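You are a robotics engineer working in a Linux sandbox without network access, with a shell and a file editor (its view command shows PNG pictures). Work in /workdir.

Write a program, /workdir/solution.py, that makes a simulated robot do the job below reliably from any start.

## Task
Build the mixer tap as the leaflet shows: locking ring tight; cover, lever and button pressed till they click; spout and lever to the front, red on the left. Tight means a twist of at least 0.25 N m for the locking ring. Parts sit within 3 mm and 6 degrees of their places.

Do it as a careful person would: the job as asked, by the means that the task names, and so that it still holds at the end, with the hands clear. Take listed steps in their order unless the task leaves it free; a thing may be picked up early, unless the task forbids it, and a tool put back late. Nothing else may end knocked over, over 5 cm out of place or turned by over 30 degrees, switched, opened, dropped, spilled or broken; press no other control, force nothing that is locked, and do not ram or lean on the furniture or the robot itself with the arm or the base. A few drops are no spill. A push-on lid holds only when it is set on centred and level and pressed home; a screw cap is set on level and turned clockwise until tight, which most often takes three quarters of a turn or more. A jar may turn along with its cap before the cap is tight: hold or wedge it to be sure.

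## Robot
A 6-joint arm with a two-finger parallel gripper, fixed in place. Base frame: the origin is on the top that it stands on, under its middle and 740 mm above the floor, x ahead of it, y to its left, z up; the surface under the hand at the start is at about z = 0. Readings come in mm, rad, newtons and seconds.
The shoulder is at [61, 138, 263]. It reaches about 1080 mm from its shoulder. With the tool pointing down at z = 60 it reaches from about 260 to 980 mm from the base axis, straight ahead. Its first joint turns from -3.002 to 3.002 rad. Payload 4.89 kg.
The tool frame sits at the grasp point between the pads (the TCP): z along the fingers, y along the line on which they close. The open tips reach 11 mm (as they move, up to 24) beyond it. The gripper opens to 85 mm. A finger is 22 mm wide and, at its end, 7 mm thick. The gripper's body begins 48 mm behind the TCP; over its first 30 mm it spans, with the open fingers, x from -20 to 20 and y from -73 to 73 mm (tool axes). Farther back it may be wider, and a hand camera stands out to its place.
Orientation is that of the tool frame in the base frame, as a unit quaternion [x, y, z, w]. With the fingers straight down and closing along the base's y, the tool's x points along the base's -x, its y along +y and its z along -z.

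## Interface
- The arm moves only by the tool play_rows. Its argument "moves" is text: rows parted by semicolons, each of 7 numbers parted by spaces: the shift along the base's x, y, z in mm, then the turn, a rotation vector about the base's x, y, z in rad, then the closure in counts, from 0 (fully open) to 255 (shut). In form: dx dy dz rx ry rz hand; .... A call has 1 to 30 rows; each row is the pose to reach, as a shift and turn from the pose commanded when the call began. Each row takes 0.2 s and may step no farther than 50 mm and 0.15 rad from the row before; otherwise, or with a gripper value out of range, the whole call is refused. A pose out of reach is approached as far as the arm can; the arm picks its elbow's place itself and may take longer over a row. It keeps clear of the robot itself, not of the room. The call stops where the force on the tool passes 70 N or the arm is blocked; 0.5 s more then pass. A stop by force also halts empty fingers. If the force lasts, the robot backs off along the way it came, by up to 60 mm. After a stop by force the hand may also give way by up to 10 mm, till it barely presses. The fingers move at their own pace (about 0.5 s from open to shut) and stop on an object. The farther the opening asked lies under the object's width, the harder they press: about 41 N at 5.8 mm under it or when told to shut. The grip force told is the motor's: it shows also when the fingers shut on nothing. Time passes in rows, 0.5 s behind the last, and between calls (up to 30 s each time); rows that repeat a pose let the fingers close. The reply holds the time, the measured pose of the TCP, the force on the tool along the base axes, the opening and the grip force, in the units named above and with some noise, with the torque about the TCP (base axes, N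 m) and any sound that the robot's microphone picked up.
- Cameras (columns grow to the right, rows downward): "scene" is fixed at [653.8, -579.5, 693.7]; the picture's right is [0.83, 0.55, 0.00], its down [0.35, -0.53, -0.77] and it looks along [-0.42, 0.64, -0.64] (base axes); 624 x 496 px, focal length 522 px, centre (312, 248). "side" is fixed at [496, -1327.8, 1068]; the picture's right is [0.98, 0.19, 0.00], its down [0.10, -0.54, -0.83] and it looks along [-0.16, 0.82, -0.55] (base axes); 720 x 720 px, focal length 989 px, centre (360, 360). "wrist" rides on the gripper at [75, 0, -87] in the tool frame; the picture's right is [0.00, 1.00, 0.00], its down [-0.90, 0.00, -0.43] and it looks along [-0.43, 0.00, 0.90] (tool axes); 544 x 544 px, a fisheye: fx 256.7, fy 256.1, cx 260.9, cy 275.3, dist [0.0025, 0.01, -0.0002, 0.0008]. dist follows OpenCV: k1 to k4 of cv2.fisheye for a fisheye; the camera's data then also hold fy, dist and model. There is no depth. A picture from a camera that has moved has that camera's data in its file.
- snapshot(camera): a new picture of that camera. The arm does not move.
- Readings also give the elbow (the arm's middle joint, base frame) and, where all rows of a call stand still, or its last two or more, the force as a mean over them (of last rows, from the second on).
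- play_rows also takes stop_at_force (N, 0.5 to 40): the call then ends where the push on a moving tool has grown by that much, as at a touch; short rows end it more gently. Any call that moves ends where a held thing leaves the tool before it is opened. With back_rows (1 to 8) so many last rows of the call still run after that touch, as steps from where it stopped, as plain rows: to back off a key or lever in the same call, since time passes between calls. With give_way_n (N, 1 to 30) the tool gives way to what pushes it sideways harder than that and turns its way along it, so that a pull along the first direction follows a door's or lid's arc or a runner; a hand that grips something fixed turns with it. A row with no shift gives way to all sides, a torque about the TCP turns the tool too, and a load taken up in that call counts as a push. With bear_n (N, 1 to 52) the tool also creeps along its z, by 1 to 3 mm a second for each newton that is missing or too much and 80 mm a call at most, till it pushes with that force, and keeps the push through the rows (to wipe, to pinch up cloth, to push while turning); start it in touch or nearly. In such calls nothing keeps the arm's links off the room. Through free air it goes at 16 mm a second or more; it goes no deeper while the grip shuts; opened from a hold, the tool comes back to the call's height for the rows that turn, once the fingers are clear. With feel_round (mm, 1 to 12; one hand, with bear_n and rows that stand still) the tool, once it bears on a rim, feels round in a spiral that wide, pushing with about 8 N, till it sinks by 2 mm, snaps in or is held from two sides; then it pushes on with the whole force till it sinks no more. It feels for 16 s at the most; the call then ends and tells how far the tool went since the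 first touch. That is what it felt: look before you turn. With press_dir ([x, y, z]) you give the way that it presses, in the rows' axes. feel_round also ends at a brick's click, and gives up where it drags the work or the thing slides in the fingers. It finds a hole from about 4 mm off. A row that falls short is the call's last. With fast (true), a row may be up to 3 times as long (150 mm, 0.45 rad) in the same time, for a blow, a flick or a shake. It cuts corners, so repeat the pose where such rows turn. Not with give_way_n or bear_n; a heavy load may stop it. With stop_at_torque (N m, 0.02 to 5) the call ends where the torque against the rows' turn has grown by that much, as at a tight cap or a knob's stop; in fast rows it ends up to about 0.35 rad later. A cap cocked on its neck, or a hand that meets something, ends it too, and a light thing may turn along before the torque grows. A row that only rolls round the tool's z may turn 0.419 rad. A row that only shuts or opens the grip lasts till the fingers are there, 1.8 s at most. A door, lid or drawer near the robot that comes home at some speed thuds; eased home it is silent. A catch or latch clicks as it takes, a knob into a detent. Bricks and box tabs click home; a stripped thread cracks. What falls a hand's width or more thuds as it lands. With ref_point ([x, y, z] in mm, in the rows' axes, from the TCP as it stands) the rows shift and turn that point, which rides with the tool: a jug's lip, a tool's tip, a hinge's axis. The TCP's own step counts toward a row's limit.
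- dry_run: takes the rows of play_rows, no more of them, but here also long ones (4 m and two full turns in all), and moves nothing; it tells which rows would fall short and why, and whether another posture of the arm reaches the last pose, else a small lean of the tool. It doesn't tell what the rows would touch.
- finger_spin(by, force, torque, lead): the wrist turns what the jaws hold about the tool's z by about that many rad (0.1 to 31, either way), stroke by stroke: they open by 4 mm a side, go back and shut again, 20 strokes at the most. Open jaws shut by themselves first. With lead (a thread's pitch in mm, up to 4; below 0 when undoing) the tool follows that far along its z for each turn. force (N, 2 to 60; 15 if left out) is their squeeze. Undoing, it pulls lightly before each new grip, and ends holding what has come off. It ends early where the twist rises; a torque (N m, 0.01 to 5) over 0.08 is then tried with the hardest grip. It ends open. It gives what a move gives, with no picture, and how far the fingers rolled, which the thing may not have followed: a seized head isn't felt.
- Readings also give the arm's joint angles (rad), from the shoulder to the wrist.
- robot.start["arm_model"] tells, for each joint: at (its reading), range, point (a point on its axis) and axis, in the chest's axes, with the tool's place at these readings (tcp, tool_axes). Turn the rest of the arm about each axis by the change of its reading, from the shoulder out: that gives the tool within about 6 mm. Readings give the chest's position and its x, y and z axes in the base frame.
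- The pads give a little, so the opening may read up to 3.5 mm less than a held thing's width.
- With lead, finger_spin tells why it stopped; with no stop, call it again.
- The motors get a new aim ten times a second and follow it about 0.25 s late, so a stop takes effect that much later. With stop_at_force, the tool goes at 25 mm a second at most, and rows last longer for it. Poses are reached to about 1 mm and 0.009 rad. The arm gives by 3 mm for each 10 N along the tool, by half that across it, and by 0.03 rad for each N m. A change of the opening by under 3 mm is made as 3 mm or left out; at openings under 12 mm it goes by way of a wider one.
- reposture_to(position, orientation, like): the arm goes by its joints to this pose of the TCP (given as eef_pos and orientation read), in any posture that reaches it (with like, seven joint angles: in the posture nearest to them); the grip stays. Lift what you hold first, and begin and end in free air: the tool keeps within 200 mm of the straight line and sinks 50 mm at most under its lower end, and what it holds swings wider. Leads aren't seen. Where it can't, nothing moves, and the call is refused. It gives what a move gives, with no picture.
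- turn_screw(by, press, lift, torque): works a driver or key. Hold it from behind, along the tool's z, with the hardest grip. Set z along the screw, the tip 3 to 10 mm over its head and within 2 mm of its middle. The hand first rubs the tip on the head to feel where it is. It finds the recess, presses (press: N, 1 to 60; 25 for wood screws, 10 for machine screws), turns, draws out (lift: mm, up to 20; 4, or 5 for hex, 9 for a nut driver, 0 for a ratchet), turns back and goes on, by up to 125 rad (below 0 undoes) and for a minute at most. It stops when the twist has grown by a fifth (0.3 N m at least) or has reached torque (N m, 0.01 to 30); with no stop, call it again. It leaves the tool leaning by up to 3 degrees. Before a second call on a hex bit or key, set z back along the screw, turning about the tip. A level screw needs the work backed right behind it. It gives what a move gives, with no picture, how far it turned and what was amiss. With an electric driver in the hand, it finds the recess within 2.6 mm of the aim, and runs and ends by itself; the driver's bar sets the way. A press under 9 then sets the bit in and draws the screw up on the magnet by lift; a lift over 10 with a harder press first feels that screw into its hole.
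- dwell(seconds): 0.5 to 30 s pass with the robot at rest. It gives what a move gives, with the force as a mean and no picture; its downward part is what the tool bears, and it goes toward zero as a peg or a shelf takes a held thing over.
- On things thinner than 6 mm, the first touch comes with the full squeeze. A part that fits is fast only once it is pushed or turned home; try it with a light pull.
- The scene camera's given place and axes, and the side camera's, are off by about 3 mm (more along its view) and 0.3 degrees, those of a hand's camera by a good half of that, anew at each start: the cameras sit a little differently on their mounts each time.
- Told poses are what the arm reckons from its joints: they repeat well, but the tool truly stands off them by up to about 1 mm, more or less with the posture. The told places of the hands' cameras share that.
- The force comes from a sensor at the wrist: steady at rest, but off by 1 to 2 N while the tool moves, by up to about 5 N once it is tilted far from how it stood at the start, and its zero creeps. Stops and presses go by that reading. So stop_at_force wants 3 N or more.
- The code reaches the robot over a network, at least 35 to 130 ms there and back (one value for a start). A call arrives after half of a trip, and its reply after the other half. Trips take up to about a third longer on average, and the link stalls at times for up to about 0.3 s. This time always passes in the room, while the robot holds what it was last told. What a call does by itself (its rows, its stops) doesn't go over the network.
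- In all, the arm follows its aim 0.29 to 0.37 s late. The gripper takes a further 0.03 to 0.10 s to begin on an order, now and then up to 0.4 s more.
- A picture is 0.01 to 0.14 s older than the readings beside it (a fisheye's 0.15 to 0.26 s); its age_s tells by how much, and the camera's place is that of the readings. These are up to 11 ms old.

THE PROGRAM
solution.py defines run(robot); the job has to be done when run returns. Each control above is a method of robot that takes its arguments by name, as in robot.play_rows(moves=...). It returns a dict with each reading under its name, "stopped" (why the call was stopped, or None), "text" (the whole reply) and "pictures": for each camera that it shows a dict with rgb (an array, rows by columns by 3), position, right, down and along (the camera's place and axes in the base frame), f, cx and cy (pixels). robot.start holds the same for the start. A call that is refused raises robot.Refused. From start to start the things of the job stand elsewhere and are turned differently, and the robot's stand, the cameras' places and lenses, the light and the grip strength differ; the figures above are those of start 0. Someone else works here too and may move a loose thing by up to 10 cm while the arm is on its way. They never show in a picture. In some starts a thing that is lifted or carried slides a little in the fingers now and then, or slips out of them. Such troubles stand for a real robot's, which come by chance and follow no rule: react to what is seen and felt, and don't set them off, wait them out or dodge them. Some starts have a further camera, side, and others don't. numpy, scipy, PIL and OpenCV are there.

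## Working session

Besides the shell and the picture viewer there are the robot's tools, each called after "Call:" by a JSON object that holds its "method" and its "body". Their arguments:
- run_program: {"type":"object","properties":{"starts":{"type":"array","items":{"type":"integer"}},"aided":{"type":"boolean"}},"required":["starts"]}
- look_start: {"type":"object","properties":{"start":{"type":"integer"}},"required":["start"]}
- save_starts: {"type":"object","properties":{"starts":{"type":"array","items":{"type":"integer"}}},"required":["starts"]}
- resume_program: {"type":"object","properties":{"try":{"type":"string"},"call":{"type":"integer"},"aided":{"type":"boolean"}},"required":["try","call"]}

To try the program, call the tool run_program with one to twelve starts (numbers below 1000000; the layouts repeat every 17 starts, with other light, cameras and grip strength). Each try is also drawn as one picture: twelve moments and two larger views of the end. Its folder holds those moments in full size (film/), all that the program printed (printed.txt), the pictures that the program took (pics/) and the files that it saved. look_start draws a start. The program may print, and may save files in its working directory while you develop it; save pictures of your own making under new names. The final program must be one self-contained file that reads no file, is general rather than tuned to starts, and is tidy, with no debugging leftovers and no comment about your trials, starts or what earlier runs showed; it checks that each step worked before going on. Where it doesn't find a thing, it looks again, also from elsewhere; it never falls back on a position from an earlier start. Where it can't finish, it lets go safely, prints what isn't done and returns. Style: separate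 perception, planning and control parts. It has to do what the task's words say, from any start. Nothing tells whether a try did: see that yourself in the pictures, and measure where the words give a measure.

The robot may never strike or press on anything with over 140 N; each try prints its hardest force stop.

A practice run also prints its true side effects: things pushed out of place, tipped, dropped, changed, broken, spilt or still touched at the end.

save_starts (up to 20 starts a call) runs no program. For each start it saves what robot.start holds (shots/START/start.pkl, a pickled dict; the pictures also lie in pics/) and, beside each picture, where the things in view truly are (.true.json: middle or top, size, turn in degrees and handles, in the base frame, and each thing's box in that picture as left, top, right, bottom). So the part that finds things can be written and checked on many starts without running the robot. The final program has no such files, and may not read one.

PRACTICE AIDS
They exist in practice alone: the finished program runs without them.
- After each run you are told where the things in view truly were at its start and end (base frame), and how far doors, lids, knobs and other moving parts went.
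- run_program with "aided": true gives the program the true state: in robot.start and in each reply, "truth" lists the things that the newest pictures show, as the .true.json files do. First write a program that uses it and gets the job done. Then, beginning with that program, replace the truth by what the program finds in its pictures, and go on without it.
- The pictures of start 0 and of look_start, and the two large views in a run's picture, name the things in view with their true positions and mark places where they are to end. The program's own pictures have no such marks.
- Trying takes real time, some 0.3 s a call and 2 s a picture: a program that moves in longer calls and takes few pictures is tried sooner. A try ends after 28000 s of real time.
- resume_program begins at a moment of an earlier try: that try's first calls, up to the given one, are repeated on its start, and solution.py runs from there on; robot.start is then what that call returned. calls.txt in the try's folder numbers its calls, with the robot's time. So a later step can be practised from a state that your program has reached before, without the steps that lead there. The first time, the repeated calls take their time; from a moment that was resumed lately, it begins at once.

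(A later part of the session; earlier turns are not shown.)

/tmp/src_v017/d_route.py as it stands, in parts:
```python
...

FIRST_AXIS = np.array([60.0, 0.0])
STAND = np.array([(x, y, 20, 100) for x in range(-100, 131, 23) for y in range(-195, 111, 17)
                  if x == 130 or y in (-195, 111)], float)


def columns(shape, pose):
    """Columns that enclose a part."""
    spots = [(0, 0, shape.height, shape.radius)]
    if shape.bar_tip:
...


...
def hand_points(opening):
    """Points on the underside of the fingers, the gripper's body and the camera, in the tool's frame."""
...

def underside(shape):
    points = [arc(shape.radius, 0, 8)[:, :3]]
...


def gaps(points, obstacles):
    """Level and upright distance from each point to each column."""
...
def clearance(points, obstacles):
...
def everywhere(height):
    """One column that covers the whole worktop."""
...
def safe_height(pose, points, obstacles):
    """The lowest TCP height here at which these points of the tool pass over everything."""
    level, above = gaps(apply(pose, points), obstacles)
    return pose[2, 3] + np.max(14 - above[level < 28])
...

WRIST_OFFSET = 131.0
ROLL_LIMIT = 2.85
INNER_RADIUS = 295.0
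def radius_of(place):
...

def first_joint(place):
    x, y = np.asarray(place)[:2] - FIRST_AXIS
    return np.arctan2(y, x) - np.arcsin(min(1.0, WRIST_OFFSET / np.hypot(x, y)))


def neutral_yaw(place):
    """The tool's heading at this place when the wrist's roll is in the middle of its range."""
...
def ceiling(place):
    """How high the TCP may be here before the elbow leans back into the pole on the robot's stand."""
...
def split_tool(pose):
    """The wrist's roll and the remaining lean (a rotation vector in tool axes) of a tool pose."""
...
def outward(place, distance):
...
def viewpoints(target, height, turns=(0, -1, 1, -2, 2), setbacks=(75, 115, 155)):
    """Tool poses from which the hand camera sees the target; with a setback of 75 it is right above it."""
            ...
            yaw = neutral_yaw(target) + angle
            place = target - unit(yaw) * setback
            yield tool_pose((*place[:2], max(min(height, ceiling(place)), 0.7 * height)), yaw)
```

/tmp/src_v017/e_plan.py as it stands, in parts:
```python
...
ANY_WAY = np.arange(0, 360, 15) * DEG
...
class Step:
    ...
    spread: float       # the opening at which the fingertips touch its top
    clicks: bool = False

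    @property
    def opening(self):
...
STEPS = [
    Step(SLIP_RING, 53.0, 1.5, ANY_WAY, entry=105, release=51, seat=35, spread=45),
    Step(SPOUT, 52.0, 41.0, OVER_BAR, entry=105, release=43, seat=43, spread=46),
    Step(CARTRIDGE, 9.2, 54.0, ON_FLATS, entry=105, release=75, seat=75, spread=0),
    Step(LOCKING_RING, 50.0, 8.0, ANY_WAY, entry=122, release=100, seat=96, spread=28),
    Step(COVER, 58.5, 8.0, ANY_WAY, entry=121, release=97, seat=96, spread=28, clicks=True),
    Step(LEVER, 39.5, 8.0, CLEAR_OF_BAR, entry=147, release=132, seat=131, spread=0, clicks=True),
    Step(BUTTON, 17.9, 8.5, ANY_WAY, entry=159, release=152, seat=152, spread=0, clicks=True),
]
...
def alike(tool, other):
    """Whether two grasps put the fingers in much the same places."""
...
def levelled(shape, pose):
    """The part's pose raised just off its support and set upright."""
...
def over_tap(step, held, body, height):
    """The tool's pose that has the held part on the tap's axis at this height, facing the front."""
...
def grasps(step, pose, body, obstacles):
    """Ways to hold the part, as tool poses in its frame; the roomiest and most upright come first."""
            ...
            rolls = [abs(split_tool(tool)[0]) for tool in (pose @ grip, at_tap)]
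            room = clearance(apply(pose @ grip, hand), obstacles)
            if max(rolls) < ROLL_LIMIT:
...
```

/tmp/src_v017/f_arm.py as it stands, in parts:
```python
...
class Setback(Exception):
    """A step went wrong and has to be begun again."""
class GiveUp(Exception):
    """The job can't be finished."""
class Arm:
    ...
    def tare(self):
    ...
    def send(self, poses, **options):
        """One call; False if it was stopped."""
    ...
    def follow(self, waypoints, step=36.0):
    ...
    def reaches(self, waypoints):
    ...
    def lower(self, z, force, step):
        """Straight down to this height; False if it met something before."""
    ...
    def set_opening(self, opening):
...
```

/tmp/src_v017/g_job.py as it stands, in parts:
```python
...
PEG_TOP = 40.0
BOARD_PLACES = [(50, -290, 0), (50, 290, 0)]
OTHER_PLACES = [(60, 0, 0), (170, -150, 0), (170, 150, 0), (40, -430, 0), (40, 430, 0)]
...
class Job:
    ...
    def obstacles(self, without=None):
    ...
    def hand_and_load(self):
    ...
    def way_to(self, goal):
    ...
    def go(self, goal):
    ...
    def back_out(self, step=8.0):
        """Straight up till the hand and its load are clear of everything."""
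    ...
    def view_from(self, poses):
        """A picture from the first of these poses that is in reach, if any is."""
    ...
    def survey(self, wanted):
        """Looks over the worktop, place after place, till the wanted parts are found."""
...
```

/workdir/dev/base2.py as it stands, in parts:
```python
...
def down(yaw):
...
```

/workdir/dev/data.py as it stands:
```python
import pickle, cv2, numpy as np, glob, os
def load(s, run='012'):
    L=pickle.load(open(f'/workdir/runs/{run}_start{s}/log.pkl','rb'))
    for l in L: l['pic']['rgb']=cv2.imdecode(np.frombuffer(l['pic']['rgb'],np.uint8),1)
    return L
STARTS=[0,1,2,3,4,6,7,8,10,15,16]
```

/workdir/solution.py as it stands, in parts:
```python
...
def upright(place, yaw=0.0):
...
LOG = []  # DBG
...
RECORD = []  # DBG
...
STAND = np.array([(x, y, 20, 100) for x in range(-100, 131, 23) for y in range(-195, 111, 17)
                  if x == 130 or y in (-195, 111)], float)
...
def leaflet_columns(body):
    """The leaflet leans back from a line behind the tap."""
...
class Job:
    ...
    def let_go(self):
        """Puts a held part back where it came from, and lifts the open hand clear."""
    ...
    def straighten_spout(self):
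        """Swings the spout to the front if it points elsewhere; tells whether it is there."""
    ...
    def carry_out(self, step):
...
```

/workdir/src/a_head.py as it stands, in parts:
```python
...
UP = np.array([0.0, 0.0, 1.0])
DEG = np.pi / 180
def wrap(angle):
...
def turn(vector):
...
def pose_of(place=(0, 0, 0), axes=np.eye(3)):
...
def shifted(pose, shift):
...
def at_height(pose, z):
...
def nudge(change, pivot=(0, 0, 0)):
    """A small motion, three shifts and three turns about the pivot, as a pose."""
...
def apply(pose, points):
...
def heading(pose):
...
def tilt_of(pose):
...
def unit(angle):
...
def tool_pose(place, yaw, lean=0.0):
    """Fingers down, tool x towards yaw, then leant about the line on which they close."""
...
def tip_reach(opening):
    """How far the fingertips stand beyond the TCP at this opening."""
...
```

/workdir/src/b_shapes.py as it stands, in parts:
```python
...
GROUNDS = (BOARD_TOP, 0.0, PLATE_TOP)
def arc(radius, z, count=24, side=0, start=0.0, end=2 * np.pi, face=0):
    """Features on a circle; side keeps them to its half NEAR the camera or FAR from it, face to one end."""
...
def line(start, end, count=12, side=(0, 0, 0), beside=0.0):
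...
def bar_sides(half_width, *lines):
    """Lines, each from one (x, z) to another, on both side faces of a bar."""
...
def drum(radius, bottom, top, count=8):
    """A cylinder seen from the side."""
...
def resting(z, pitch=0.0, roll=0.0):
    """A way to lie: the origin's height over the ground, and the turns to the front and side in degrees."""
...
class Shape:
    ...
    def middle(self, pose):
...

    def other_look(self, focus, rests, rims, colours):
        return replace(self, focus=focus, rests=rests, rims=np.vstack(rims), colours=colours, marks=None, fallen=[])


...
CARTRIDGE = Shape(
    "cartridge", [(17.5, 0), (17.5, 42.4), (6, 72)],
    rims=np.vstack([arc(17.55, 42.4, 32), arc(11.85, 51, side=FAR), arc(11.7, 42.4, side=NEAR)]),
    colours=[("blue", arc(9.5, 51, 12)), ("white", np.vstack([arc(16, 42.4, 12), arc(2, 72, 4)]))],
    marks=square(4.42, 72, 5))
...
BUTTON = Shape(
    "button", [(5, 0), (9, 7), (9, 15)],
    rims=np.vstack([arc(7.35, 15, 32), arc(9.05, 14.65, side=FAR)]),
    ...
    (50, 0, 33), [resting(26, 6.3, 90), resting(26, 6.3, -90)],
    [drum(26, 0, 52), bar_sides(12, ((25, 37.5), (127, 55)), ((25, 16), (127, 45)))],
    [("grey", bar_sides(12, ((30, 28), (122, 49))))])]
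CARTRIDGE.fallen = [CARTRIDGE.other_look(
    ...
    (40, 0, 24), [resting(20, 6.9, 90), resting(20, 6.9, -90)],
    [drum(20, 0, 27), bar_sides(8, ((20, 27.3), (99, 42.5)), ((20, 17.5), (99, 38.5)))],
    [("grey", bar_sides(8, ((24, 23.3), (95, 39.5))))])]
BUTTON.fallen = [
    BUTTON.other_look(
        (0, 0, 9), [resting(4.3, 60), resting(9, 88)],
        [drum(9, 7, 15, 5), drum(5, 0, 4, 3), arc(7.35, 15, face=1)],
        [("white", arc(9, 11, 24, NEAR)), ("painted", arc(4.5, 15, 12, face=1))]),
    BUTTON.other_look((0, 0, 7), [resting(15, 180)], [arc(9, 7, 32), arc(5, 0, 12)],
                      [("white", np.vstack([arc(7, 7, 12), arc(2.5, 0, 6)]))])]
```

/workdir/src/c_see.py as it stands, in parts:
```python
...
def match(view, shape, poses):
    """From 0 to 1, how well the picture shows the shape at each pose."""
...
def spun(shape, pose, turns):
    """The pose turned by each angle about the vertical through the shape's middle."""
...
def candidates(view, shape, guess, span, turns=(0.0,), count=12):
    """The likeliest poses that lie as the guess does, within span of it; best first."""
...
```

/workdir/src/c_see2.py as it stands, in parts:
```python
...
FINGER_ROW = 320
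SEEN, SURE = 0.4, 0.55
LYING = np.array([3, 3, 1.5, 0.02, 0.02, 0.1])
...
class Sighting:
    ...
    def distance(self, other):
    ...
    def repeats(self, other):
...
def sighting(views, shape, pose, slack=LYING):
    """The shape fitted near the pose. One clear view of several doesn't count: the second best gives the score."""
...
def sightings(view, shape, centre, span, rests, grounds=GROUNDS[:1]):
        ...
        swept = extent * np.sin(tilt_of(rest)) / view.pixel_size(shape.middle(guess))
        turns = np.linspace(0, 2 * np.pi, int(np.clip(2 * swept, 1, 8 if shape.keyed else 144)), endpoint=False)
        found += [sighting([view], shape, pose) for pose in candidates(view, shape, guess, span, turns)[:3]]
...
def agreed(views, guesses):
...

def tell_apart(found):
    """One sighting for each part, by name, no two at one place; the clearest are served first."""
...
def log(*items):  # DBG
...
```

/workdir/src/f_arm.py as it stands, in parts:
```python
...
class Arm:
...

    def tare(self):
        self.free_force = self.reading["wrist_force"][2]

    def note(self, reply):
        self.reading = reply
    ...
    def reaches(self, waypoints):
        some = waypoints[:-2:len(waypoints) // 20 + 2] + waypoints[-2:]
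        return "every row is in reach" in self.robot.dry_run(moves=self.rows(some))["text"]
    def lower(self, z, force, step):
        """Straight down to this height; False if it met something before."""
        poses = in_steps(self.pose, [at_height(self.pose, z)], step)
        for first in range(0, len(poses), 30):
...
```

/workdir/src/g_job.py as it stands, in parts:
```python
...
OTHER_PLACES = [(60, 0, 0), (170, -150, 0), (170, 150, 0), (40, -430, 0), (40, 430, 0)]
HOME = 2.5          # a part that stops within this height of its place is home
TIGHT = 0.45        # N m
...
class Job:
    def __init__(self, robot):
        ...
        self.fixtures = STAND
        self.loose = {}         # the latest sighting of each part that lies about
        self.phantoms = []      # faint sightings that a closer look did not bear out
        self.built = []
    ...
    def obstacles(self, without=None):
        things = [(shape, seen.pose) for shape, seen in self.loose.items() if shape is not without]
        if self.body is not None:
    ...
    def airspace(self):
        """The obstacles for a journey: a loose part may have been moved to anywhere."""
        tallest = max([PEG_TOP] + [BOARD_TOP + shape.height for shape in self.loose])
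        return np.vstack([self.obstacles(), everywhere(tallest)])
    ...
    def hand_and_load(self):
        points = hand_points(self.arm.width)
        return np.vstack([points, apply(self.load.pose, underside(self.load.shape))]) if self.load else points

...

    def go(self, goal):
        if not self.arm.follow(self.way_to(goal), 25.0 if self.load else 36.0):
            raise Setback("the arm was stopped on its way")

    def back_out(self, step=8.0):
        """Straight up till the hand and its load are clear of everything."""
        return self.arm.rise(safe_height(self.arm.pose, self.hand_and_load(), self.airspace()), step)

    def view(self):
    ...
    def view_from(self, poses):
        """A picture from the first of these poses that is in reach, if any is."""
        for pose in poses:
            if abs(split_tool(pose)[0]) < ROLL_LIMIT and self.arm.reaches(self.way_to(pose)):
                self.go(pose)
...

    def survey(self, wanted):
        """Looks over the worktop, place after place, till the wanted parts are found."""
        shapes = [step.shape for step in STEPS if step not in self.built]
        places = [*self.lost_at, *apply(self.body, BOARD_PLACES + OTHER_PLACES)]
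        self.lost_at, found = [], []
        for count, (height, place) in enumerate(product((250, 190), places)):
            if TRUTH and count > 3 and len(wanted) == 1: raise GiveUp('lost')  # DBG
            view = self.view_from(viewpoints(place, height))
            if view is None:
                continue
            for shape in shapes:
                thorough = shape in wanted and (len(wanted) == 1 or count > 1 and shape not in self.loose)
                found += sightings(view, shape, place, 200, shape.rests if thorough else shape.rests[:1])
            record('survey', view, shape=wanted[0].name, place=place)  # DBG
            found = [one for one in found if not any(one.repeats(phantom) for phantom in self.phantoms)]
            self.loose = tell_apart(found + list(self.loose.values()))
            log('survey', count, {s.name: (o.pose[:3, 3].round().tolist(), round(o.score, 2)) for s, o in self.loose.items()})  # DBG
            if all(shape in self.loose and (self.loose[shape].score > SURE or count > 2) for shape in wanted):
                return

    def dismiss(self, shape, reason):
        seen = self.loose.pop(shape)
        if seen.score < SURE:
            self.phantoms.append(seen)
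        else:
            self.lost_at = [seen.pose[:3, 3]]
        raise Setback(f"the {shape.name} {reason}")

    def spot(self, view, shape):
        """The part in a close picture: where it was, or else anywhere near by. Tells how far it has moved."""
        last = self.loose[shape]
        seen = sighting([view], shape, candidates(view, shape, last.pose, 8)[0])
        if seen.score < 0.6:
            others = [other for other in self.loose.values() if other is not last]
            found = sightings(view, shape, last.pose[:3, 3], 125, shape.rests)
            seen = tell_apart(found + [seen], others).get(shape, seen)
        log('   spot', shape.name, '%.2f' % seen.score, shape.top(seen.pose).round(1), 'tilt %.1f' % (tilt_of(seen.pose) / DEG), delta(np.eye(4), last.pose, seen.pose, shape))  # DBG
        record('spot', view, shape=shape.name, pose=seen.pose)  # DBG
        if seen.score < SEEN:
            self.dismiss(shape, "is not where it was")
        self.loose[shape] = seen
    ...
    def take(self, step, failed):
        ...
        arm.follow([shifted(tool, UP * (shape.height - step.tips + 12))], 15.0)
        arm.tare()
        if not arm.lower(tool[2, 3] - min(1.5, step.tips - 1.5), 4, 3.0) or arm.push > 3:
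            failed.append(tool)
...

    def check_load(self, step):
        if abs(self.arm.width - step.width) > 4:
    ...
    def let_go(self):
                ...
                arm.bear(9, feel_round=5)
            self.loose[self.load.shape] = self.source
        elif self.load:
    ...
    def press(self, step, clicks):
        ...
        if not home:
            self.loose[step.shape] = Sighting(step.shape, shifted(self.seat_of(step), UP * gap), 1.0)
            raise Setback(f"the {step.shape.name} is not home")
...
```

View /workdir/pics/v1.png

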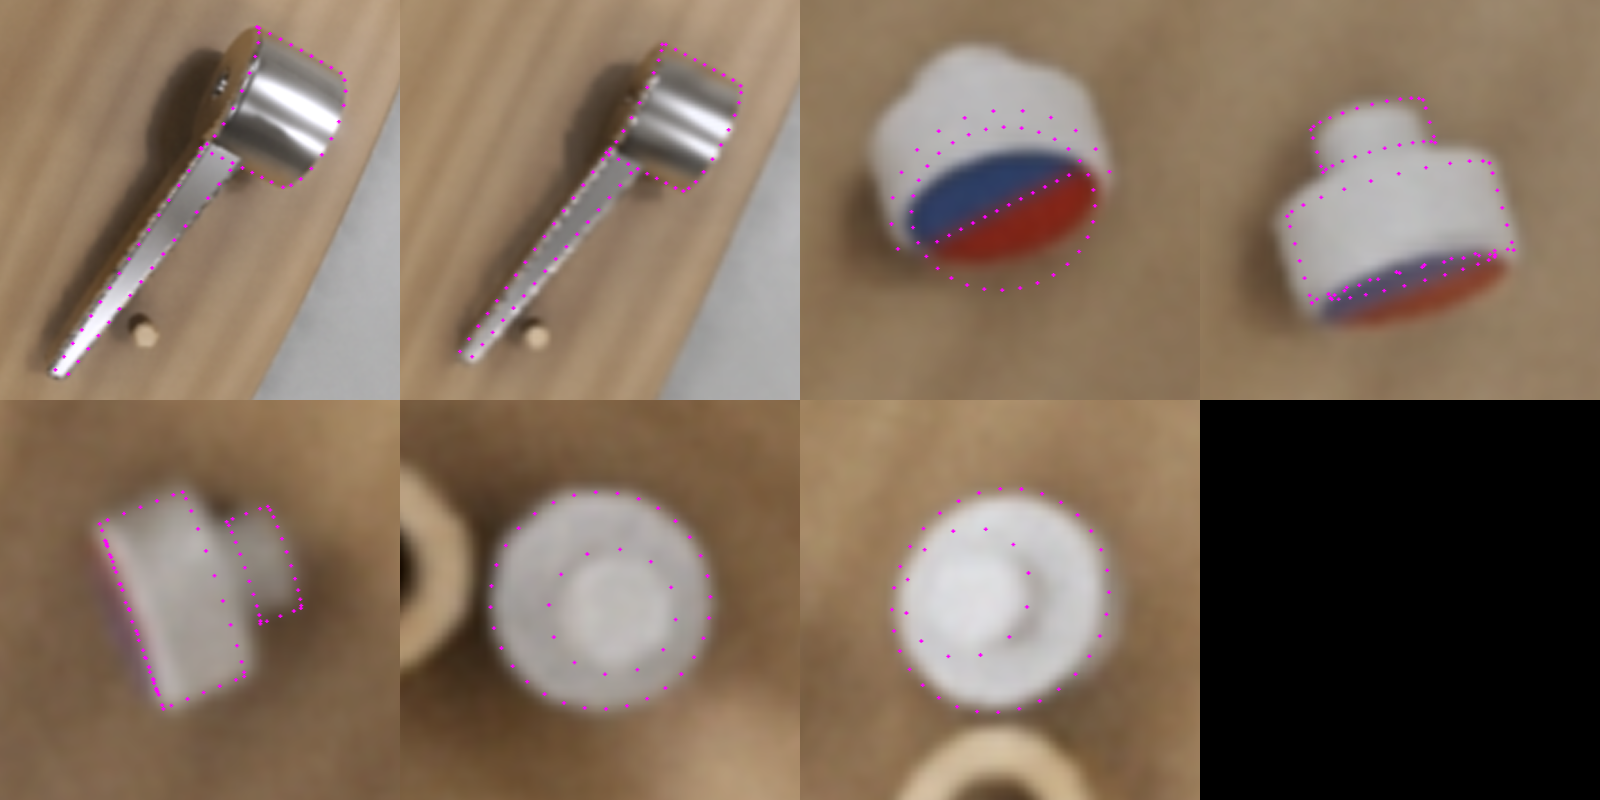

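```bash
cd /workdir && python3 - <<'EOF'
p='/workdir/src/b_shapes.py'; s=open(p).read()
s=s.replace('''    def other_look(self, focus, rests, rims, colours):
        return replace(self, focus=focus, rests=rests, rims=np.vstack(rims), colours=colours, marks=None, fallen=[])
''','''    def other_look(self, focus, rests, rims, colours, marks=None):
        return replace(self, focus=focus, rests=rests, rims=np.vstack(rims), colours=colours,
                       marks=marks, mark_colours=(), fallen=[])
''')
s=s.replace('''    [drum(26, 0, 52), bar_sides(12, ((25, 37.5), (127, 55)), ((25, 16), (127, 45)))],
    [("grey", bar_sides(12, ((30, 28), (122, 49))))])]''','''    [bar_sides(12, ((25, 37.5), (127, 55)), ((25, 16), (127, 45)))],
    [("grey", bar_sides(12, ((30, 28), (122, 49))))], drum(26, 0, 52))]''')
s=s.replace('''    [drum(20, 0, 27), bar_sides(8, ((20, 27.3), (99, 42.5)), ((20, 17.5), (99, 38.5)))],
    [("grey", bar_sides(8, ((24, 23.3), (95, 39.5))))])]''','''    [bar_sides(8, ((20, 27.3), (99, 42.5)), ((20, 17.5), (99, 38.5)))],
    [("grey", bar_sides(8, ((24, 23.3), (95, 39.5))))], drum(20, 0, 27))]''')
s=s.replace('[(5, 0), (9, 7), (9, 15)]','[(4.3, 0), (9, 6.3), (9, 15)]')
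s=s.replace('''[resting(4.3, 60), resting(9, 88)],
        [drum(9, 7, 15, 5), drum(5, 0, 4, 3), arc(7.35, 15, face=1)],''','''[resting(3.5, 53), resting(6.7, 73), resting(9, 90)],
        [drum(9, 6.3, 14.7, 5), drum(4.3, 0, 3, 3)[:24], arc(7.35, 15, face=1)],''')
s=s.replace('[arc(9, 7, 32), arc(5, 0, 12)]','[arc(9, 7, 32), arc(4.3, 0, 12)]')
open(p,'w').write(s)

p='/workdir/src/c_see2.py'; s=open(p).read()
s=s.replace("8 if shape.keyed else 144","144 if shape.focus else 8")
s=s.replace("SEEN, SURE = 0.4, 0.55","SEEN, SURE, CLEAR = 0.4, 0.55, 0.65")
s=s.replace('''def tell_apart(found):''','''def pinned_down(views, shape, last):
    """A loose part in close views: as it was last seen, or else lying in any way near by."""
    guesses = [sighting([view], last.shape, candidates(view, last.shape, last.pose, 8)[0]) for view in views]
    seen = agreed(views, guesses)
    if seen.score > CLEAR and not seen.fallen:
        return seen
    return agreed(views, guesses + [one for view in views[-2:] for one in any_way(view, shape, last.middle, 25, GROUNDS)])


def on_tap(views, shape, seat, highest):
    """The best sighting of a part on the tap's axis, between its seat and this height."""
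    poses = [candidates(views[0], shape, at_height(seat, z), 10, count=2)[0] for z in np.arange(seat[2, 3], highest, 4)]
    return agreed(views, [sighting(views[:1], shape, pose) for pose in poses])


def tell_apart(found):''')
open(p,'w').write(s)

p='/workdir/src/d_route.py'; s=open(p).read()
s=s.replace('''def columns(shape, pose):
    """Columns that enclose a part."""
    spots''','''def hull(shape):
    """Points on the outside of a part."""
    features = [arc(radius, z, 16) for radius, z in shape.profile]
    if shape.bar_tip:
        length, half_width, z = shape.bar_tip
        features += [line((shape.radius, side, 0.6 * z), (length + 5, side, z), 9) for side in (-half_width, half_width)]
    return np.vstack(features)[:, :3]


def columns(shape, pose):
    """Columns that enclose a part."""
    if tilt_of(pose) > 40 * DEG:
        return np.insert(apply(pose, hull(shape)), 2, 8, axis=1)
    spots''')
a=s.index('def underside'); b=s.index('def gaps')
s=s[:a]+'''def load_points(shape):
    """Points of a part that is carried, with room for its bar to sag."""
    points = hull(shape)
    return np.vstack([points, points - np.outer(np.maximum(points[:, 0] - shape.radius, 0), UP) / 4])


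def first_joint(place):
    x, y = np.asarray(place)[:2] - FIRST_AXIS
    return np.arctan2(y, x) - np.arcsin(min(1.0, WRIST_OFFSET / np.hypot(x, y)))


def wrist_centre(tool):
    return apply(tool, -UP * 242)


def swept(tool, points):
    """These points of the tool, and points on the underside of the wrist's housings, in the base frame."""
    centre = wrist_centre(tool)
    across = unit(first_joint(centre) + np.pi / 2)
    link = np.cross(across, tool[:3, 2])
    inner = centre + 100 * link / np.linalg.norm(link)
    housings = np.array([centre + 80 * tool[:3, 2], centre, inner, inner - WRIST_OFFSET * across])
    shell = np.vstack([arc(45, -35, 6)[:, :3], -60 * UP])
    return np.vstack([apply(tool, points), (housings[:, None] + shell).reshape(-1, 3)])


'''+s[b:]
s=s.replace('''FIRST_AXIS = np.array([60.0, 0.0])
''','''FIRST_AXIS = np.array([60.0, 0.0])
WRIST_OFFSET = 131.0
''')
s=s.replace('''WRIST_OFFSET = 131.0
ROLL_LIMIT''','ROLL_LIMIT')
s=s.replace('''def first_joint(place):
    x, y = np.asarray(place)[:2] - FIRST_AXIS
    return np.arctan2(y, x) - np.arcsin(min(1.0, WRIST_OFFSET / np.hypot(x, y)))


def neutral_yaw''','def neutral_yaw')
s=s.replace("gaps(apply(pose, points), obstacles)","gaps(swept(pose, points), obstacles)")
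s=s.replace('''            place = target - unit(yaw) * setback
''','''            place = target - unit(yaw) * setback
            place = outward(place, max(INNER_RADIUS - radius_of(place), 0))
''')
open(p,'w').write(s)

p='/workdir/src/e_plan.py'; s=open(p).read()
s=s.replace('''    clicks: bool = False

''','''    waist: tuple = ()   # where it is held when it has fallen over: x, z and the width there
    clicks: bool = False

''',1)
for a,b in (("seat=43, spread=46","(58, 34, 18)"),("seat=75, spread=0","(0, 30, 36)"),("release=100, seat=96, spread=28","(0, 12, 50)"),("release=97, seat=96, spread=28","(0, 15, 58)"),("seat=131, spread=0","(38, 26.5, 9)"),("seat=152, spread=0","(0, 10, 18)")):
    assert a in s; s=s.replace(a,a+', waist='+b)
s=s.replace("room = clearance(apply(pose @ grip, hand), obstacles)","room = clearance(swept(pose @ grip, hand), obstacles)")
s+='''

# ------------------------------------------------------------------ planning: standing a fallen part up
# The part is taken with the hand leant one way and set down with it leant the other way. What is
# upside down gets onto its side in one go and onto its feet in the next.

BAR_FACE = turn([0, -13 * DEG, 0]) @ UP
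SPARE_OPENING = 18.0


def lowest(pose, points):
    return apply(pose, points)[:, 2].min()


def waist_grips(step, pose, axis):
    """Tool poses that hold a fallen part so that it can be turned about this level axis, each with its cost."""
    x, z, width = step.waist
    hand, ground = hand_points(width), lowest(pose, hull(step.shape))
    closing = pose[:3, :3] @ BAR_FACE if step.shape.bar_tip else axis
    leans, slides = ([0], [0]) if step.shape.bar_tip else (np.arange(-4, 5) * 0.2, (-6, -3, 0, 3, 6))
    for side, lean, slide, depth in product((-1, 1), leans, slides, (3, 5, 8)):
        tool = tool_pose(apply(pose, (x, 0, z)), np.arctan2(closing[1], closing[0]) + side * np.pi / 2, lean)
        tool = tool @ pose_of((slide, 0, depth - tip_reach(width)))
        if lowest(tool, hand) > ground + 1 and lowest(tool, hand[-6:]) > ground + 10:
            yield 12 * abs(lean) - 2 * min(depth, 11 - abs(slide)), tool


def raised(step, pose, tool, axis):
    """The held part's pose turned up as far as the hand can set it down, with the cost of that."""
    outside, hand = hull(step.shape), hand_points(step.waist[2])
    hand[:, 2] += 6 * (hand[:, 2] < 0)
    options = []
    for tilt in (0, 8, 16, 24, 30, 36, 42, 80, 90, 100, 110):
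        turned = nudge(np.r_[0, 0, 0, axis * (tilt_of(pose) - tilt * DEG)], step.shape.middle(pose)) @ pose
        turned = shifted(turned, UP * (lowest(pose, outside) - lowest(turned, outside)))
        drop = max(lowest(pose, outside) + 1 - lowest(turned @ np.linalg.inv(pose) @ tool, hand), 0)
        if tilt * DEG < tilt_of(pose) - 0.5 and drop < 10:
            options.append((0.6 * tilt + 3 * drop, shifted(turned, UP * drop)))
    return min(options, key=lambda option: option[0], default=(np.inf, pose))


def strain(tool, points, obstacles):
    """The cost of a leant pose of the tool: for things in the way, for the wrist's roll and for a tight elbow."""
    place = wrist_centre(tool) - UP * 242
    roll = abs(split_tool(pose_of(place, tool[:3, :3]))[0])
    room = clearance(swept(tool, points), np.vstack([obstacles, everywhere(-12)]))
    cramped = max(INNER_RADIUS + 30 - radius_of(place), 0) + max(place[2] + 80 - ceiling(place), 0)
    return 10 * max(8 - room, 0) + roll + 100 * max(roll - 2.3, 0) + 0.5 * cramped


def rightings(step, pose, obstacles):
    """Ways to stand a fallen part up, best first: the tool's poses where it is taken and set down."""
    axis = np.cross(pose[:3, 2], UP)
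    axes = [unit(angle) for angle in ANY_WAY[::2]] if tilt_of(pose) > 150 * DEG else [axis / np.linalg.norm(axis)]
    hand, plans, options = hand_points(step.waist[2] + SPARE_OPENING), [], []
    for axis in axes:
        for grip_cost, tool in waist_grips(step, pose, axis):
            cost, turned = raised(step, pose, tool, axis)
            plans.append((grip_cost + cost + strain(tool, hand, obstacles), tool, turned))
    for cost, tool, turned in sorted(plans, key=lambda plan: plan[0])[:12]:
        held = np.linalg.inv(tool) @ pose
        above_ground = apply(held, hull(step.shape))
        for place in spun(step.shape, turned, ANY_WAY):
            put = place @ np.linalg.inv(held)
            swing = abs(wrap(split_tool(put)[0] - split_tool(tool)[0]))
            options.append((cost + swing + strain(put, np.vstack([hand, above_ground]), obstacles), tool, put))
    return [(tool, put) for cost, tool, put in sorted(options, key=lambda option: option[0]) if cost < np.inf]
'''
s=s.replace("above_ground","part")
open(p,'w').write(s)

p='/workdir/src/f_arm.py'; s=open(p).read()
s=s.replace("len(waypoints) // 20 + 2","len(waypoints) // 28 + 1")
open(p,'w').write(s)

p='/workdir/src/g_job.py'; s=open(p).read()
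s=s.replace('''HOME = 2.5 ''','''CLOSE_LOOKS = [((0, -1, 1, -2, 2), (75, 115)), ((0.8, -0.8, 0), (5, 145)), ((-1.5, 1.5, 0), (145, 5))]
HOME = 2.5 ''')
s=s.replace("# the latest sighting of each part that lies about","# by name, the latest sighting of each part that lies about")
s=s.replace("# faint sightings that","# sightings that")
s=s.replace("things = [(shape, seen.pose) for shape, seen in self.loose.items() if shape is not without]","things = [(seen.shape, seen.pose) for name, seen in self.loose.items() if name != without]")
s=s.replace("shape.height for shape in self.loose])","seen.shape.height for seen in self.loose.values()])")
s=s.replace("underside(self.load.shape)","load_points(self.load.shape)")
s=s.replace('''    def go(self, goal):
        if not self.arm.follow(self.way_to(goal), 25.0 if self.load else 36.0):
            raise Setback("the arm was stopped on its way")
''','''    def go(self, goal):
        """Travels to the goal; where there is little room, the last way down is felt."""
        arm, way = self.arm, self.way_to(goal)
        tight = way[-2][2, 3] > goal[2, 3] + 1 and clearance(swept(goal, self.hand_and_load()), self.obstacles()) < 6
        arrived = arm.follow(way[:-1] if tight else way, 25.0 if self.load else 36.0)
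        if not arrived or tight and not arm.lower(goal[2, 3], 5, 4.0):
            raise Setback("the arm was stopped on its way")
''')
s=s.replace('''        for pose in poses:
            if abs(split''','''        obstacles = np.vstack([self.obstacles(), everywhere(PEG_TOP)])
        for pose in poses:
            pose = at_height(pose, max(pose[2, 3], safe_height(pose, hand_points(85), obstacles)))
            if abs(split''')
a=s.index('    def survey(self'); b=s.index('    def check_load')
s=s[:a]+'''    def survey(self, wanted):
        """Looks over the worktop, place after place, till the wanted parts are found."""
        shapes = [step.shape for step in STEPS if step not in self.built]
        places = [*self.lost_at, *apply(self.body, BOARD_PLACES + OTHER_PLACES)]
        self.lost_at, found = [], []
        self.arm.asked = 85
        for count, (height, place) in enumerate(product((250, 190), places)):
            if TRUTH and count > 3 and len(wanted) == 1: raise GiveUp('lost')  # DBG
            view = self.view_from(viewpoints(place, height))
            if view is None:
                continue
            for shape in shapes:
                if shape in wanted and (len(wanted) == 1 or count > 1 and shape.name not in self.loose):
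                    found += any_way(view, shape, place, 200)
                else:
                    found += sightings(view, shape, place, 200, shape.rests[:1])
            record('survey', view, shape=wanted[0].name, place=place)  # DBG
            found = [one for one in found if not any(one.repeats(phantom) for phantom in self.phantoms)]
            self.loose = tell_apart(found + list(self.loose.values()))
            log('survey', count, {s: (o.middle.round().astype(int).tolist(), round(tilt_of(o.pose) / DEG), round(o.score, 2)) for s, o in self.loose.items()})  # DBG
            scores = [self.loose[shape.name].score if shape.name in self.loose else 0 for shape in wanted]
            if min(scores) > (SEEN if count > 2 else SURE):
                return
        self.phantoms.clear()

    def dismiss(self, shape):
        """Forgets where a part was thought to be; the search for it will begin there."""
        seen = self.loose.pop(shape.name)
        self.phantoms.append(seen)
        self.lost_at = [seen.middle] if seen.score > SURE else []

    def examine(self, shape):
        """Looks closely at where the part was last seen; gives the pictures that show it there."""
        last, views = self.loose[shape.name], []
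        target = apply(last.pose, (30, 0, shape.height)) if shape.bar_tip else last.middle
        for turns, setbacks in CLOSE_LOOKS:
            view = self.view_from(viewpoints(target, target[2] + (90 if shape.bar_tip else 70), turns, setbacks))
            views += [view] if view else []
            if view: record('spot', view, shape=shape.name, pose=last.pose)  # DBG
            if view and len(views) > 1:
                seen = pinned_down(views, shape, last)
                log('   spot', shape.name, '%.2f' % seen.score, seen.middle.round(1), 'tilt %.1f' % (tilt_of(seen.pose) / DEG), [round(float(match(v, seen.shape, seen.pose[None])[0]), 2) for v in views], delta(np.eye(4), last.pose, seen.pose, shape))  # DBG
                if seen.score > (SEEN if len(views) > 2 else SURE):
                    self.loose[shape.name] = seen
                    return [view for view in views if match(view, seen.shape, seen.pose[None])[0] > SEEN]
        self.dismiss(shape)
        return []

    def inspect(self, shape):
        """Finds a loose part, wherever it has got to; gives close pictures of it."""
        self.arm.asked = 85
        for _ in range(5):
            if shape.name not in self.loose:
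                self.survey([shape])
            if shape.name not in self.loose:
                break
            views = self.examine(shape)
            if views:
                return views
        raise Setback(f"the {shape.name} is not to be seen")

    def find_lug(self, views):
        """Looks round the cartridge till its lug shows; the new pictures are added to the views."""
        seen = self.loose[CARTRIDGE.name]
        for angle in (0.0, 2.1, -2.1, 1.0, -1.0, 2.7):
            view = self.view_from(viewpoints(seen.middle, seen.middle[2] + 45, [angle], [0, 30]))
            if view:
                views.append(view)
                seen = sighting(views, CARTRIDGE, seen.pose)
                pose = with_lug_in_front(views, seen.pose)
                if pose is not None:
                    self.loose[CARTRIDGE.name] = replace(seen, pose=pose)
                    return
        raise Setback("the cartridge's lug is not to be seen")

    # ---- taking a part

    def choose_grip(self, step, failed):
        pose = self.loose[step.shape.name].pose
        for grip in grasps(step, pose, self.body, self.obstacles(without=step.shape.name)):
            tool = pose @ grip
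            if any(alike(tool, other) for other in failed):
                continue
            at_tap = over_tap(step, np.linalg.inv(grip), self.body, step.release)
            if self.arm.reaches(self.way_to(tool)) and self.arm.reaches(self.way_to(at_tap)):
                log('   grip yaw %.0f lean %.0f room %.1f' % (heading(grip) / DEG, np.arccos(min(1, -grip[2, 2])) / DEG, clearance(apply(tool, hand_points(step.opening)), self.obstacles(step.shape.name))))  # DBG
                return grip
        failed.clear()
        raise Setback(f"the {step.shape.name} is out of reach")

    def approach(self, step, failed):
        """Brings the hand over the standing part and makes sure that it is still there; gives the grip."""
        shape, before = step.shape, None
        for _ in range(6):
            views = self.inspect(shape)
            if self.loose[shape.name].fallen:
                self.stand_up(step, failed)
                continue
            if shape is CARTRIDGE:
                self.find_lug(views)
            seen, grip = self.loose[shape.name], self.choose_grip(step, failed)
            self.go(shifted(seen.pose @ grip, UP * (shape.height - step.tips + 42)))
            views.append(self.view())
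            now = sighting(views, shape, seen.pose)
            log('   above %.2f last %.2f' % (now.score, match(views[-1], shape, now.pose[None])[0]), now.middle.round(1), 'tilt %.1f' % (tilt_of(now.pose) / DEG), delta(np.eye(4), seen.pose, now.pose, shape))  # DBG
            record('above', views[-1], shape=shape.name, pose=now.pose)  # DBG
            glare = before is not None and before.distance(seen) < 2
            if match(views[-1], shape, now.pose[None])[0] > SEEN or glare:
                self.loose[shape.name] = settled(views, now)
                log('   settled %.2f' % self.loose[shape.name].score, delta(np.eye(4), now.pose, self.loose[shape.name].pose, shape))  # DBG
                return grip
            before = seen
        raise Setback(f"the {shape.name} does not stay standing")

    def close_on(self, shape, tool, width, failed):
        """Shuts the fingers on a loose part and takes it as the load."""
        arm = self.arm
        held = np.linalg.inv(arm.measured) @ self.loose[shape.name].pose
        held[1, 3] += (np.linalg.inv(tool) @ arm.measured)[1, 3]
        arm.set_opening(max(width - 10, 0))
        if abs(arm.width - width) > 3:
            failed.append(tool)
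            raise Setback(f"the fingers did not close on the {shape.name}")
        self.source = self.loose.pop(shape.name)
        self.load = replace(self.source, pose=held)

    def take(self, step, failed):
        """Picks the part up; grasps that went wrong are noted in failed and not tried again."""
        arm, shape = self.arm, step.shape
        grip = self.approach(step, failed)
        tool = self.loose[shape.name].pose @ grip
        arm.asked = step.opening
        arm.follow([shifted(tool, UP * (shape.height - step.tips + 12))], 15.0)
        if not arm.lower(tool[2, 3] - min(1.5, step.tips - 1.5), 4, 3.0) or arm.push > 3:
            failed.append(tool)
            raise Setback(f"the fingers met something beside the {shape.name}")
        arm.send([tool] * 2)
        self.close_on(shape, tool, step.width, failed)
        held = self.load.pose
        if not (arm.follow([levelled(shape, arm.pose @ held) @ np.linalg.inv(held)], 4.0) and self.back_out()):
            raise Setback(f"the {shape.name} was not lifted")

    def stand_up(self, step, failed):
        """Turns a fallen part towards upright and sets it down again."""
        arm, shape, width = self.arm, step.shape, step.waist[2]
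        plans = [plan for plan in rightings(step, self.loose[shape.name].pose, self.obstacles(without=shape.name))
                 if not any(alike(plan[0], other) for other in failed)]
        tool, put = next((plan for plan in plans[:80] if all(arm.reaches(self.way_to(pose)) for pose in plan)), (None, None))
        if tool is None:
            failed.clear()
            raise Setback(f"the fallen {shape.name} is out of reach")
        log('   stand up: pick lean %.0f put lean %.0f' % (180 - tilt_of(tool) / DEG, 180 - tilt_of(put) / DEG), 'tilt %.0f -> %.0f' % (tilt_of(self.loose[shape.name].pose) / DEG, tilt_of(put @ np.linalg.inv(tool) @ self.loose[shape.name].pose) / DEG), (np.linalg.inv(tool) @ self.loose[shape.name].pose @ (step.waist[0], 0, step.waist[1], 1)).round(1))  # DBG
        arm.asked = width + SPARE_OPENING
        self.go(shifted(tool, UP * (shape.radius + 35)))
        if not arm.lower(tool[2, 3] - 1, 4, 3.0) and arm.z > tool[2, 3] + 3:
            failed.append(tool)
            raise Setback(f"the fingers met something beside the {shape.name}")
        arm.send([at_height(tool, max(tool[2, 3], arm.z + 2))] * 2)
        self.close_on(shape, tool, width, failed)
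        self.go(shifted(put, UP * 25))
        arm.lower(put[2, 3] - 5, 3, 2.0)
        arm.set_opening(width + SPARE_OPENING)
        arm.follow([arm.pose @ pose_of(-UP * (shape.radius + 30))], 5.0)
        self.lost_at, self.load = [self.load.shape.middle(put @ self.load.pose)], None
        self.phantoms.clear()
        self.back_out()

'''+s[b:]
s=s.replace("self.loose[self.load.shape] = self.source","self.loose[self.load.shape.name] = self.source")
s=s.replace("self.loose[step.shape] = Sighting","self.loose[step.shape.name] = Sighting")
s=s.replace("            arm.tare()\n","").replace("        arm.tare()\n","")
open(p,'w').write(s)
p='/workdir/src/f_arm.py'; s=open(p).read()
s=s.replace('''    def tare(self):
        self.free_force = self.reading["wrist_force"][2]

''','')
s=s.replace('''        """Straight down to this height; False if it met something before."""
''','''        """Straight down from free air to this height; False if it met something before."""
        self.free_force = self.reading["wrist_force"][2]
''')
open(p,'w').write(s)
EOF
grep -n "tare\|\.top(" src/*.py; ./build.sh; cd dev; python3 v3.py | cut -c1-300
```

```text
1641 solution.py
34 spot [588.0, -41.0, 24.0] 90 5.1s [([586, -42, 21], 89, 0.54), ([586, -41, 18], 90, 0.53), ([588, -47, 24], 89, 0.41), ([587, -40, 13], 89, 0.4)]
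34 survey [589.0, -36.0, 24.0] 90 13.3s [([586, -38, 24], 89, 0.52), ([718, -268, 36], 1, 0.41)]
17 hand [309.0, 140.0, 117.0] 47 3.8s []
17 hand [306.0, 134.0, 109.0] 60 3.7s []
29 spot [351.0, -381.0, 17.0] 73 2.1s [([352, -381, 12], 73, 0.78), ([353, -382, 16], 72, 0.75), ([355, -384, 23], 71, 0.71), ([354, -383, 16], 91, 0.57)]
29 spot [351.0, -381.0, 17.0] 73 2.5s [([353, -383, 16], 73, 0.67), ([353, -382, 14], 73, 0.67), ([353, -383, 19], 74, 0.64), ([353, -380, 2], 89, 0.55)]
33 spot [277.0, -182.0, 16.0] 53 2.0s [([276, -186, 10], 54, 0.62), ([276, -185, 13], 54, 0.62), ([278, -182, 20], 51, 0.54)]
33 survey [277.0, -182.0, 16.0] 53 4.1s [([278, -183, 14], 73, 0.53), ([277, -183, 17], 54, 0.46), ([493, -96, 16], 90, 0.45)]
20 above [363.0, -15.0, 16.0] 180 2.4s [([364, -15, 17], 179, 0.84), ([364, -15, 17], 179, 0.84), ([364, -15, 17], 179, 0.84), ([363, -14, 9], 180, 0.83)]
20 spot [363.0, -15.0, 16.0] 180 2.2s [([364, -14, 16], 180, 0.78), ([364, -14, 16], 180, 0.78), ([364, -14, 16], 179, 0.78), ([366, -11, 27], 179, 0.77)]
```

```bash
cd /workdir && cat > exp/res.py <<'EOF'
# res.py RUN START FIRST_STEP [extra.py]: solution.py = library + resumed job
import sys,os,glob,re
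sys.path.insert(0,'/workdir/dev')
from lib import *
run,s,k=sys.argv[1],int(sys.argv[2]),int(sys.argv[3])
L=load(s,run); mount=L[-1]['mount']
m=re.search(r'^body \[(.*?)\] (\S+)',open(f'/workdir/runs/{run}_start{s}/log.txt').read(),re.M)
body=upright([float(v) for v in m[1].split()],float(m[2])*DEG)
src=''.join(open(f).read() for f in sorted(glob.glob('/workdir/src/[a-z]_*.py')))
extra=open(sys.argv[4]).read() if len(sys.argv)>4 else '''
def work(job):
    rest=[step for step in STEPS if step not in job.built]
    job.survey([step.shape for step in rest])
    for step in rest: job.carry_out(step)
    print(job.finish() if hasattr(job,'finish') else job.straighten_spout())
'''
src+=extra+f'''
def run(robot):
    job = Job(robot)
    job.mount=np.array({mount.tolist()}); job.body=np.array({body.tolist()})
    job.fixtures = np.vstack([STAND, leaflet_columns(job.body)]); job.built=STEPS[:{k}]
    try:
        job.back_out()
        work(job)
    except (Setback, GiveUp, robot.Refused) as trouble:
        print('STOP',trouble); job.let_go()
    finally:
        import pickle; pickle.dump(RECORD, open('log.pkl', 'wb')); open('log.txt', 'w').write('\\n'.join(LOG) + '\\n')
'''
open('/workdir/solution.py','w').write(src)
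EOF
python3 exp/res.py 017 33 6; grep -n "snapshot" runs/016_start20/calls.txt | tail -22 | tr '\n' ' '; echo; grep -n TRUTH -B2 runs/016_start20/log.txt | tail -4 | cut -c1-150;  grep -E ' (35[0-9]|36[0-5])\.' runs/017_start34/calls.txt | tr '\n' ' '; grep -E ' (40[0-9]|41[0-2])\.' runs/017_start29/calls.txt | tr '\n' ' '
```

```text
587:587 1037.3 s snapshot 591:591 1045.0 s snapshot 595:595 1052.1 s snapshot 598:598 1056.3 s snapshot 606:606 1060.9 s snapshot 610:610 1067.6 s snapshot 614:614 1075.7 s snapshot 618:618 1084.6 s snapshot 623:623 1093.8 s snapshot 627:627 1101.2 s snapshot 630:630 1104.9 s snapshot 634:634 1108.2 s snapshot 637:637 1112.5 s snapshot 641:641 1120.5 s snapshot 646:646 1130.1 s snapshot 650:650 1137.7 s snapshot 654:654 1145.0 s snapshot 657:657 1149.2 s snapshot 665:665 1153.8 s snapshot 669:669 1160.7 s snapshot 673:673 1168.8 s snapshot 677:677 1177.7 s snapshot 
--
420-      t609 [395.5  33.9  89.8] F[-0.5  0.6 -1. ] w85.1 
421-      picture
422:   TRUTH index button [395.0, 34.0, 16.0] -> [363.0, -15.0, 16.0] yaw -11.0 -39.0 tilt 180
189 351.4 s play_rows 190 352.5 s play_rows 191 353.7 s play_rows 192 355.3 s play_rows 193 355.4 s dry_run 194 358.8 s play_rows 195 358.9 s snapshot 196 363.5 s play_rows 197 363.6 s dry_run 198 365.4 s play_rows 199 365.6 s snapshot 210 401.3 s play_rows 211 403.4 s play_rows 212 404.5 s play_rows 213 405.8 s play_rows 214 407.3 s play_rows 215 408.8 s play_rows 216 409.0 s dry_run 217 411.3 s play_rows 218 411.4 s snapshot 219 412.8 s dry_run 
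```

Call:
{"method": "resume_program", "body": {"try": "017_start33", "call": 224, "aided": true}}

```text
start 33: the program ran to its end; ended at 537 s after 124 calls; force stops 0; side effects: none; picture: runs/019_start33/film.png
truly, at the start (base frame, mm): slip ring middle [226.0, 396.0, 19.0], turned -83.0 degrees; swivel spout middle [323.0, 282.0, 35.0], turned -83.0 degrees; ceramic cartridge middle [372.0, 405.0, 44.0], turned 92.0 degrees; locking ring middle [234.0, -193.0, 21.0], turned 112.0 degrees; dome cover middle [234.0, -311.0, 23.0], turned 151.0 degrees; tap lever middle [372.0, -240.0, 30.0], turned 111.0 degrees; index button middle [319.0, -108.0, 16.0], turned -101.0 degrees; spout board middle [293.0, 339.0, 19.0], turned -83.0 degrees; tap body middle [331.0, 80.0, 53.0], turned -90.0 degrees; leaflet middle [551.0, 63.0, 133.0], turned -91.0 degrees
truly, at the end (base frame, mm): slip ring middle [353.0, 80.0, 39.0], turned -128.0 degrees; swivel spout middle [302.0, 81.0, 70.0], turned -91.0 degrees; dome cover middle [353.0, 80.0, 111.0], turned -135.0 degrees; tap lever middle [313.0, 80.0, 153.0], turned -90.0 degrees; index button middle [353.0, 80.0, 160.0], turned -90.0 degrees; tap body middle [330.0, 80.0, 53.0], turned -90.0 degrees; leaflet middle [551.0, 63.0, 133.0], turned -91.0 degrees; spout board middle [293.0, 339.0, 19.0], turned -83.0 degrees; lever board middle [314.0, -210.0, 11.0], turned -90.0 degrees
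Trying again: the arm was stopped on its way.
True
```

```bash
cd /workdir && grep -v 'picture$' runs/019_start33/log.txt | cut -c1-210 | head -56
```

```text
      t390 [ 320.7 -108.3   77.9] F[ 0.6  0.3 -0.6] w19.9 
      t394 [355.4 317.1 217.1] F[ 0.5  0.4 -0.4] w85.2 
      t396 [363.7 417.5 250.5] F[ 0.8  0.2 -0.6] w85.2 
survey 0 {}
      t404 [ 341.4 -103.3  250.8] F[ 0.9  0.5 -0.3] w85.2 
      t406 [ 334.  -278.2  250. ] F[ 0.5  0.2 -0.3] w85.2 
survey 1 {'button': ([277, -185, 16], 53, 0.58)}
STEP button
      t412 [ 305.  -254.2   86.2] F[ 1.   0.6 -0.3] w85.2 
      t414 [ 285.4 -190.7   86.3] F[ 0.5  0.2 -0.3] w85.2 
   spot button 0.59 [ 277.7 -183.8   14.8] tilt 50.3 [0.68, 0.59] [-0.1 2.6 -1.3 | -0.9 4.4 -22.0]
   stand up: pick lean 46 put lean 4 tilt 50 -> 0 [-6.  -0.  19.2  1. ]
      t427 [ 272.4 -191.5   77.7] F[-0.3 -1.3 -2.5] w36.0 
      t428 [ 271.5 -191.8   77.3] F[-0.6 -1.2 -2.3] w36.0 
      t432 [ 271.2 -191.5   31.7] F[-0.4 -1.2 -1.8] w36.0 
      t433 [ 271.4 -191.2   33.7] F[-0.3 -0.9 -2.1] w36.0 
      t434 [ 271.4 -191.2   33.7] F[-0.2 -1.  -2.4] w18.0 
      t437 [ 278.2 -193.5   84.7] F[ 0.1 -0.1 -1.3] w18.0 out of reach, approached as far as the arm can: row 7 (row 7: the arm would meet the robot's body; short by 1.0 mm and 0.105 rad)
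Trying again: the arm was stopped on its way.
      t438 [ 278.2 -193.5   84.7] F[ 0.2  0.2 -1. ] w18.0 
      t440 [ 271.8 -190.2   73.6] F[-0.5 -1.1 -2.5] w18.0 
      t444 [ 271.6 -191.2   32.8] F[-0.1 -1.2 -1.5] w18.0 stopped in row 20: FORCE; 's line, as far along as the tool got
      t445 [ 271.6 -191.2   32.7] F[-0.7 -1.  -2.3] w30.4 
      t447 [ 271.6 -190.9   78.1] F[-0.3 -1.3 -2.6] w30.4 
STEP button
      t450 [ 306.  -253.2   85.1] F[ 0.6  0.6 -0.4] w85.2 
      t453 [ 286.1 -189.2   84.6] F[ 0.6 -0.1 -0.3] w85.2 
   spot button 0.65 [ 279.6 -184.    15.1] tilt 49.9 [0.72, 0.65] [1.8 -0.1 0.4 | -4.5 -4.4 3.2]
   stand up: pick lean 34 put lean 68 tilt 50 -> 16 [-6.  -0.  19.2  1. ]
      t465 [ 283.6 -180.1   79.3] F[1.8 2.  0.6] w35.2 
      t469 [ 283.7 -180.3   34.1] F[1.8 1.9 0.6] w35.2 
      t470 [ 283.6 -180.1   36.1] F[1.8 1.9 0.8] w35.2 
      t471 [ 283.7 -180.1   36.1] F[1.8 1.9 0.5] w17.6 
      t475 [ 291.  -194.4  127. ] F[ 0.8 -0.7 -1.5] w17.6 
      t476 [ 291.6 -195.8   54.7] F[ 0.7 -0.7 -2.2] w17.6 
      t480 [ 291.6 -195.8   30. ] F[ 0.3 -1.  -1.1] w17.6 stopped in row 15: FORCE; 's line, as far along as the tool got
      t481 [ 291.6 -195.8   30. ] F[ 0.5 -0.9 -1.9] w35.5 
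      t484 [ 323.4 -212.2   44.6] F[ 0.6 -1.  -2. ] w35.5 
      t486 [ 323.9 -212.1   89.4] F[ 0.7 -0.7 -2.1] w35.5 
      t489 [ 305.1 -257.8  250.1] F[ 0.7  0.3 -0.8] w85.2 
   TRUTH index button [279.0, -183.0, 15.0] -> [280.0, -190.0, 16.0] yaw -74.0 -163.0 tilt 0
survey 0 {'button': ([281, -190, 23], 0, 0.74)}
      t495 [ 310.3 -258.8   93.1] F[0.9 0.6 0.1] w85.2 
      t498 [ 286.3 -191.8   92.8] F[ 0.9  0.6 -0.3] w85.2 
   spot button 0.84 [ 281.9 -190.    22.3] tilt 0.3 [0.91, 0.84] [0.5 -0.0 -0.3 | 0.2 0.1 0.5]
   grip yaw 0 lean 0 room 62.6
      t501 [ 282.  -190.4   88.5] F[0.8 0.4 0.2] w85.2 
   above 0.84 last 0.79 [ 281.8 -190.    22.2] tilt 1.0 [-0.1 0.0 -0.1 | 0.7 0.2 -0.2]
   settled 0.84 [-0.1 0.1 0.8 | -0.9 -0.3 0.3]
      t503 [ 281.4 -190.1   59.3] F[ 0.4  0.4 -0.1] w30.4 
      t505 [ 281.4 -189.9   39.3] F[ 0.9  0.4 -0.1] w30.4 
      t506 [ 281.5 -190.    41.1] F[ 0.6  0.6 -0.1] w30.4 
      t507 [ 281.5 -190.    41.1] F[0.7 0.7 0. ] w18.0 
      t508 [ 281.8 -190.2   43. ] F[ 0.9  0.3 -0.5] w18.0 
      t510 [ 281.8 -189.8   86.9] F[ 0.7  0.5 -0.7] w18.0 
      t514 [354.5  79.5 221.5] F[ 0.6 -0.1 -0.4] w18.0 
```

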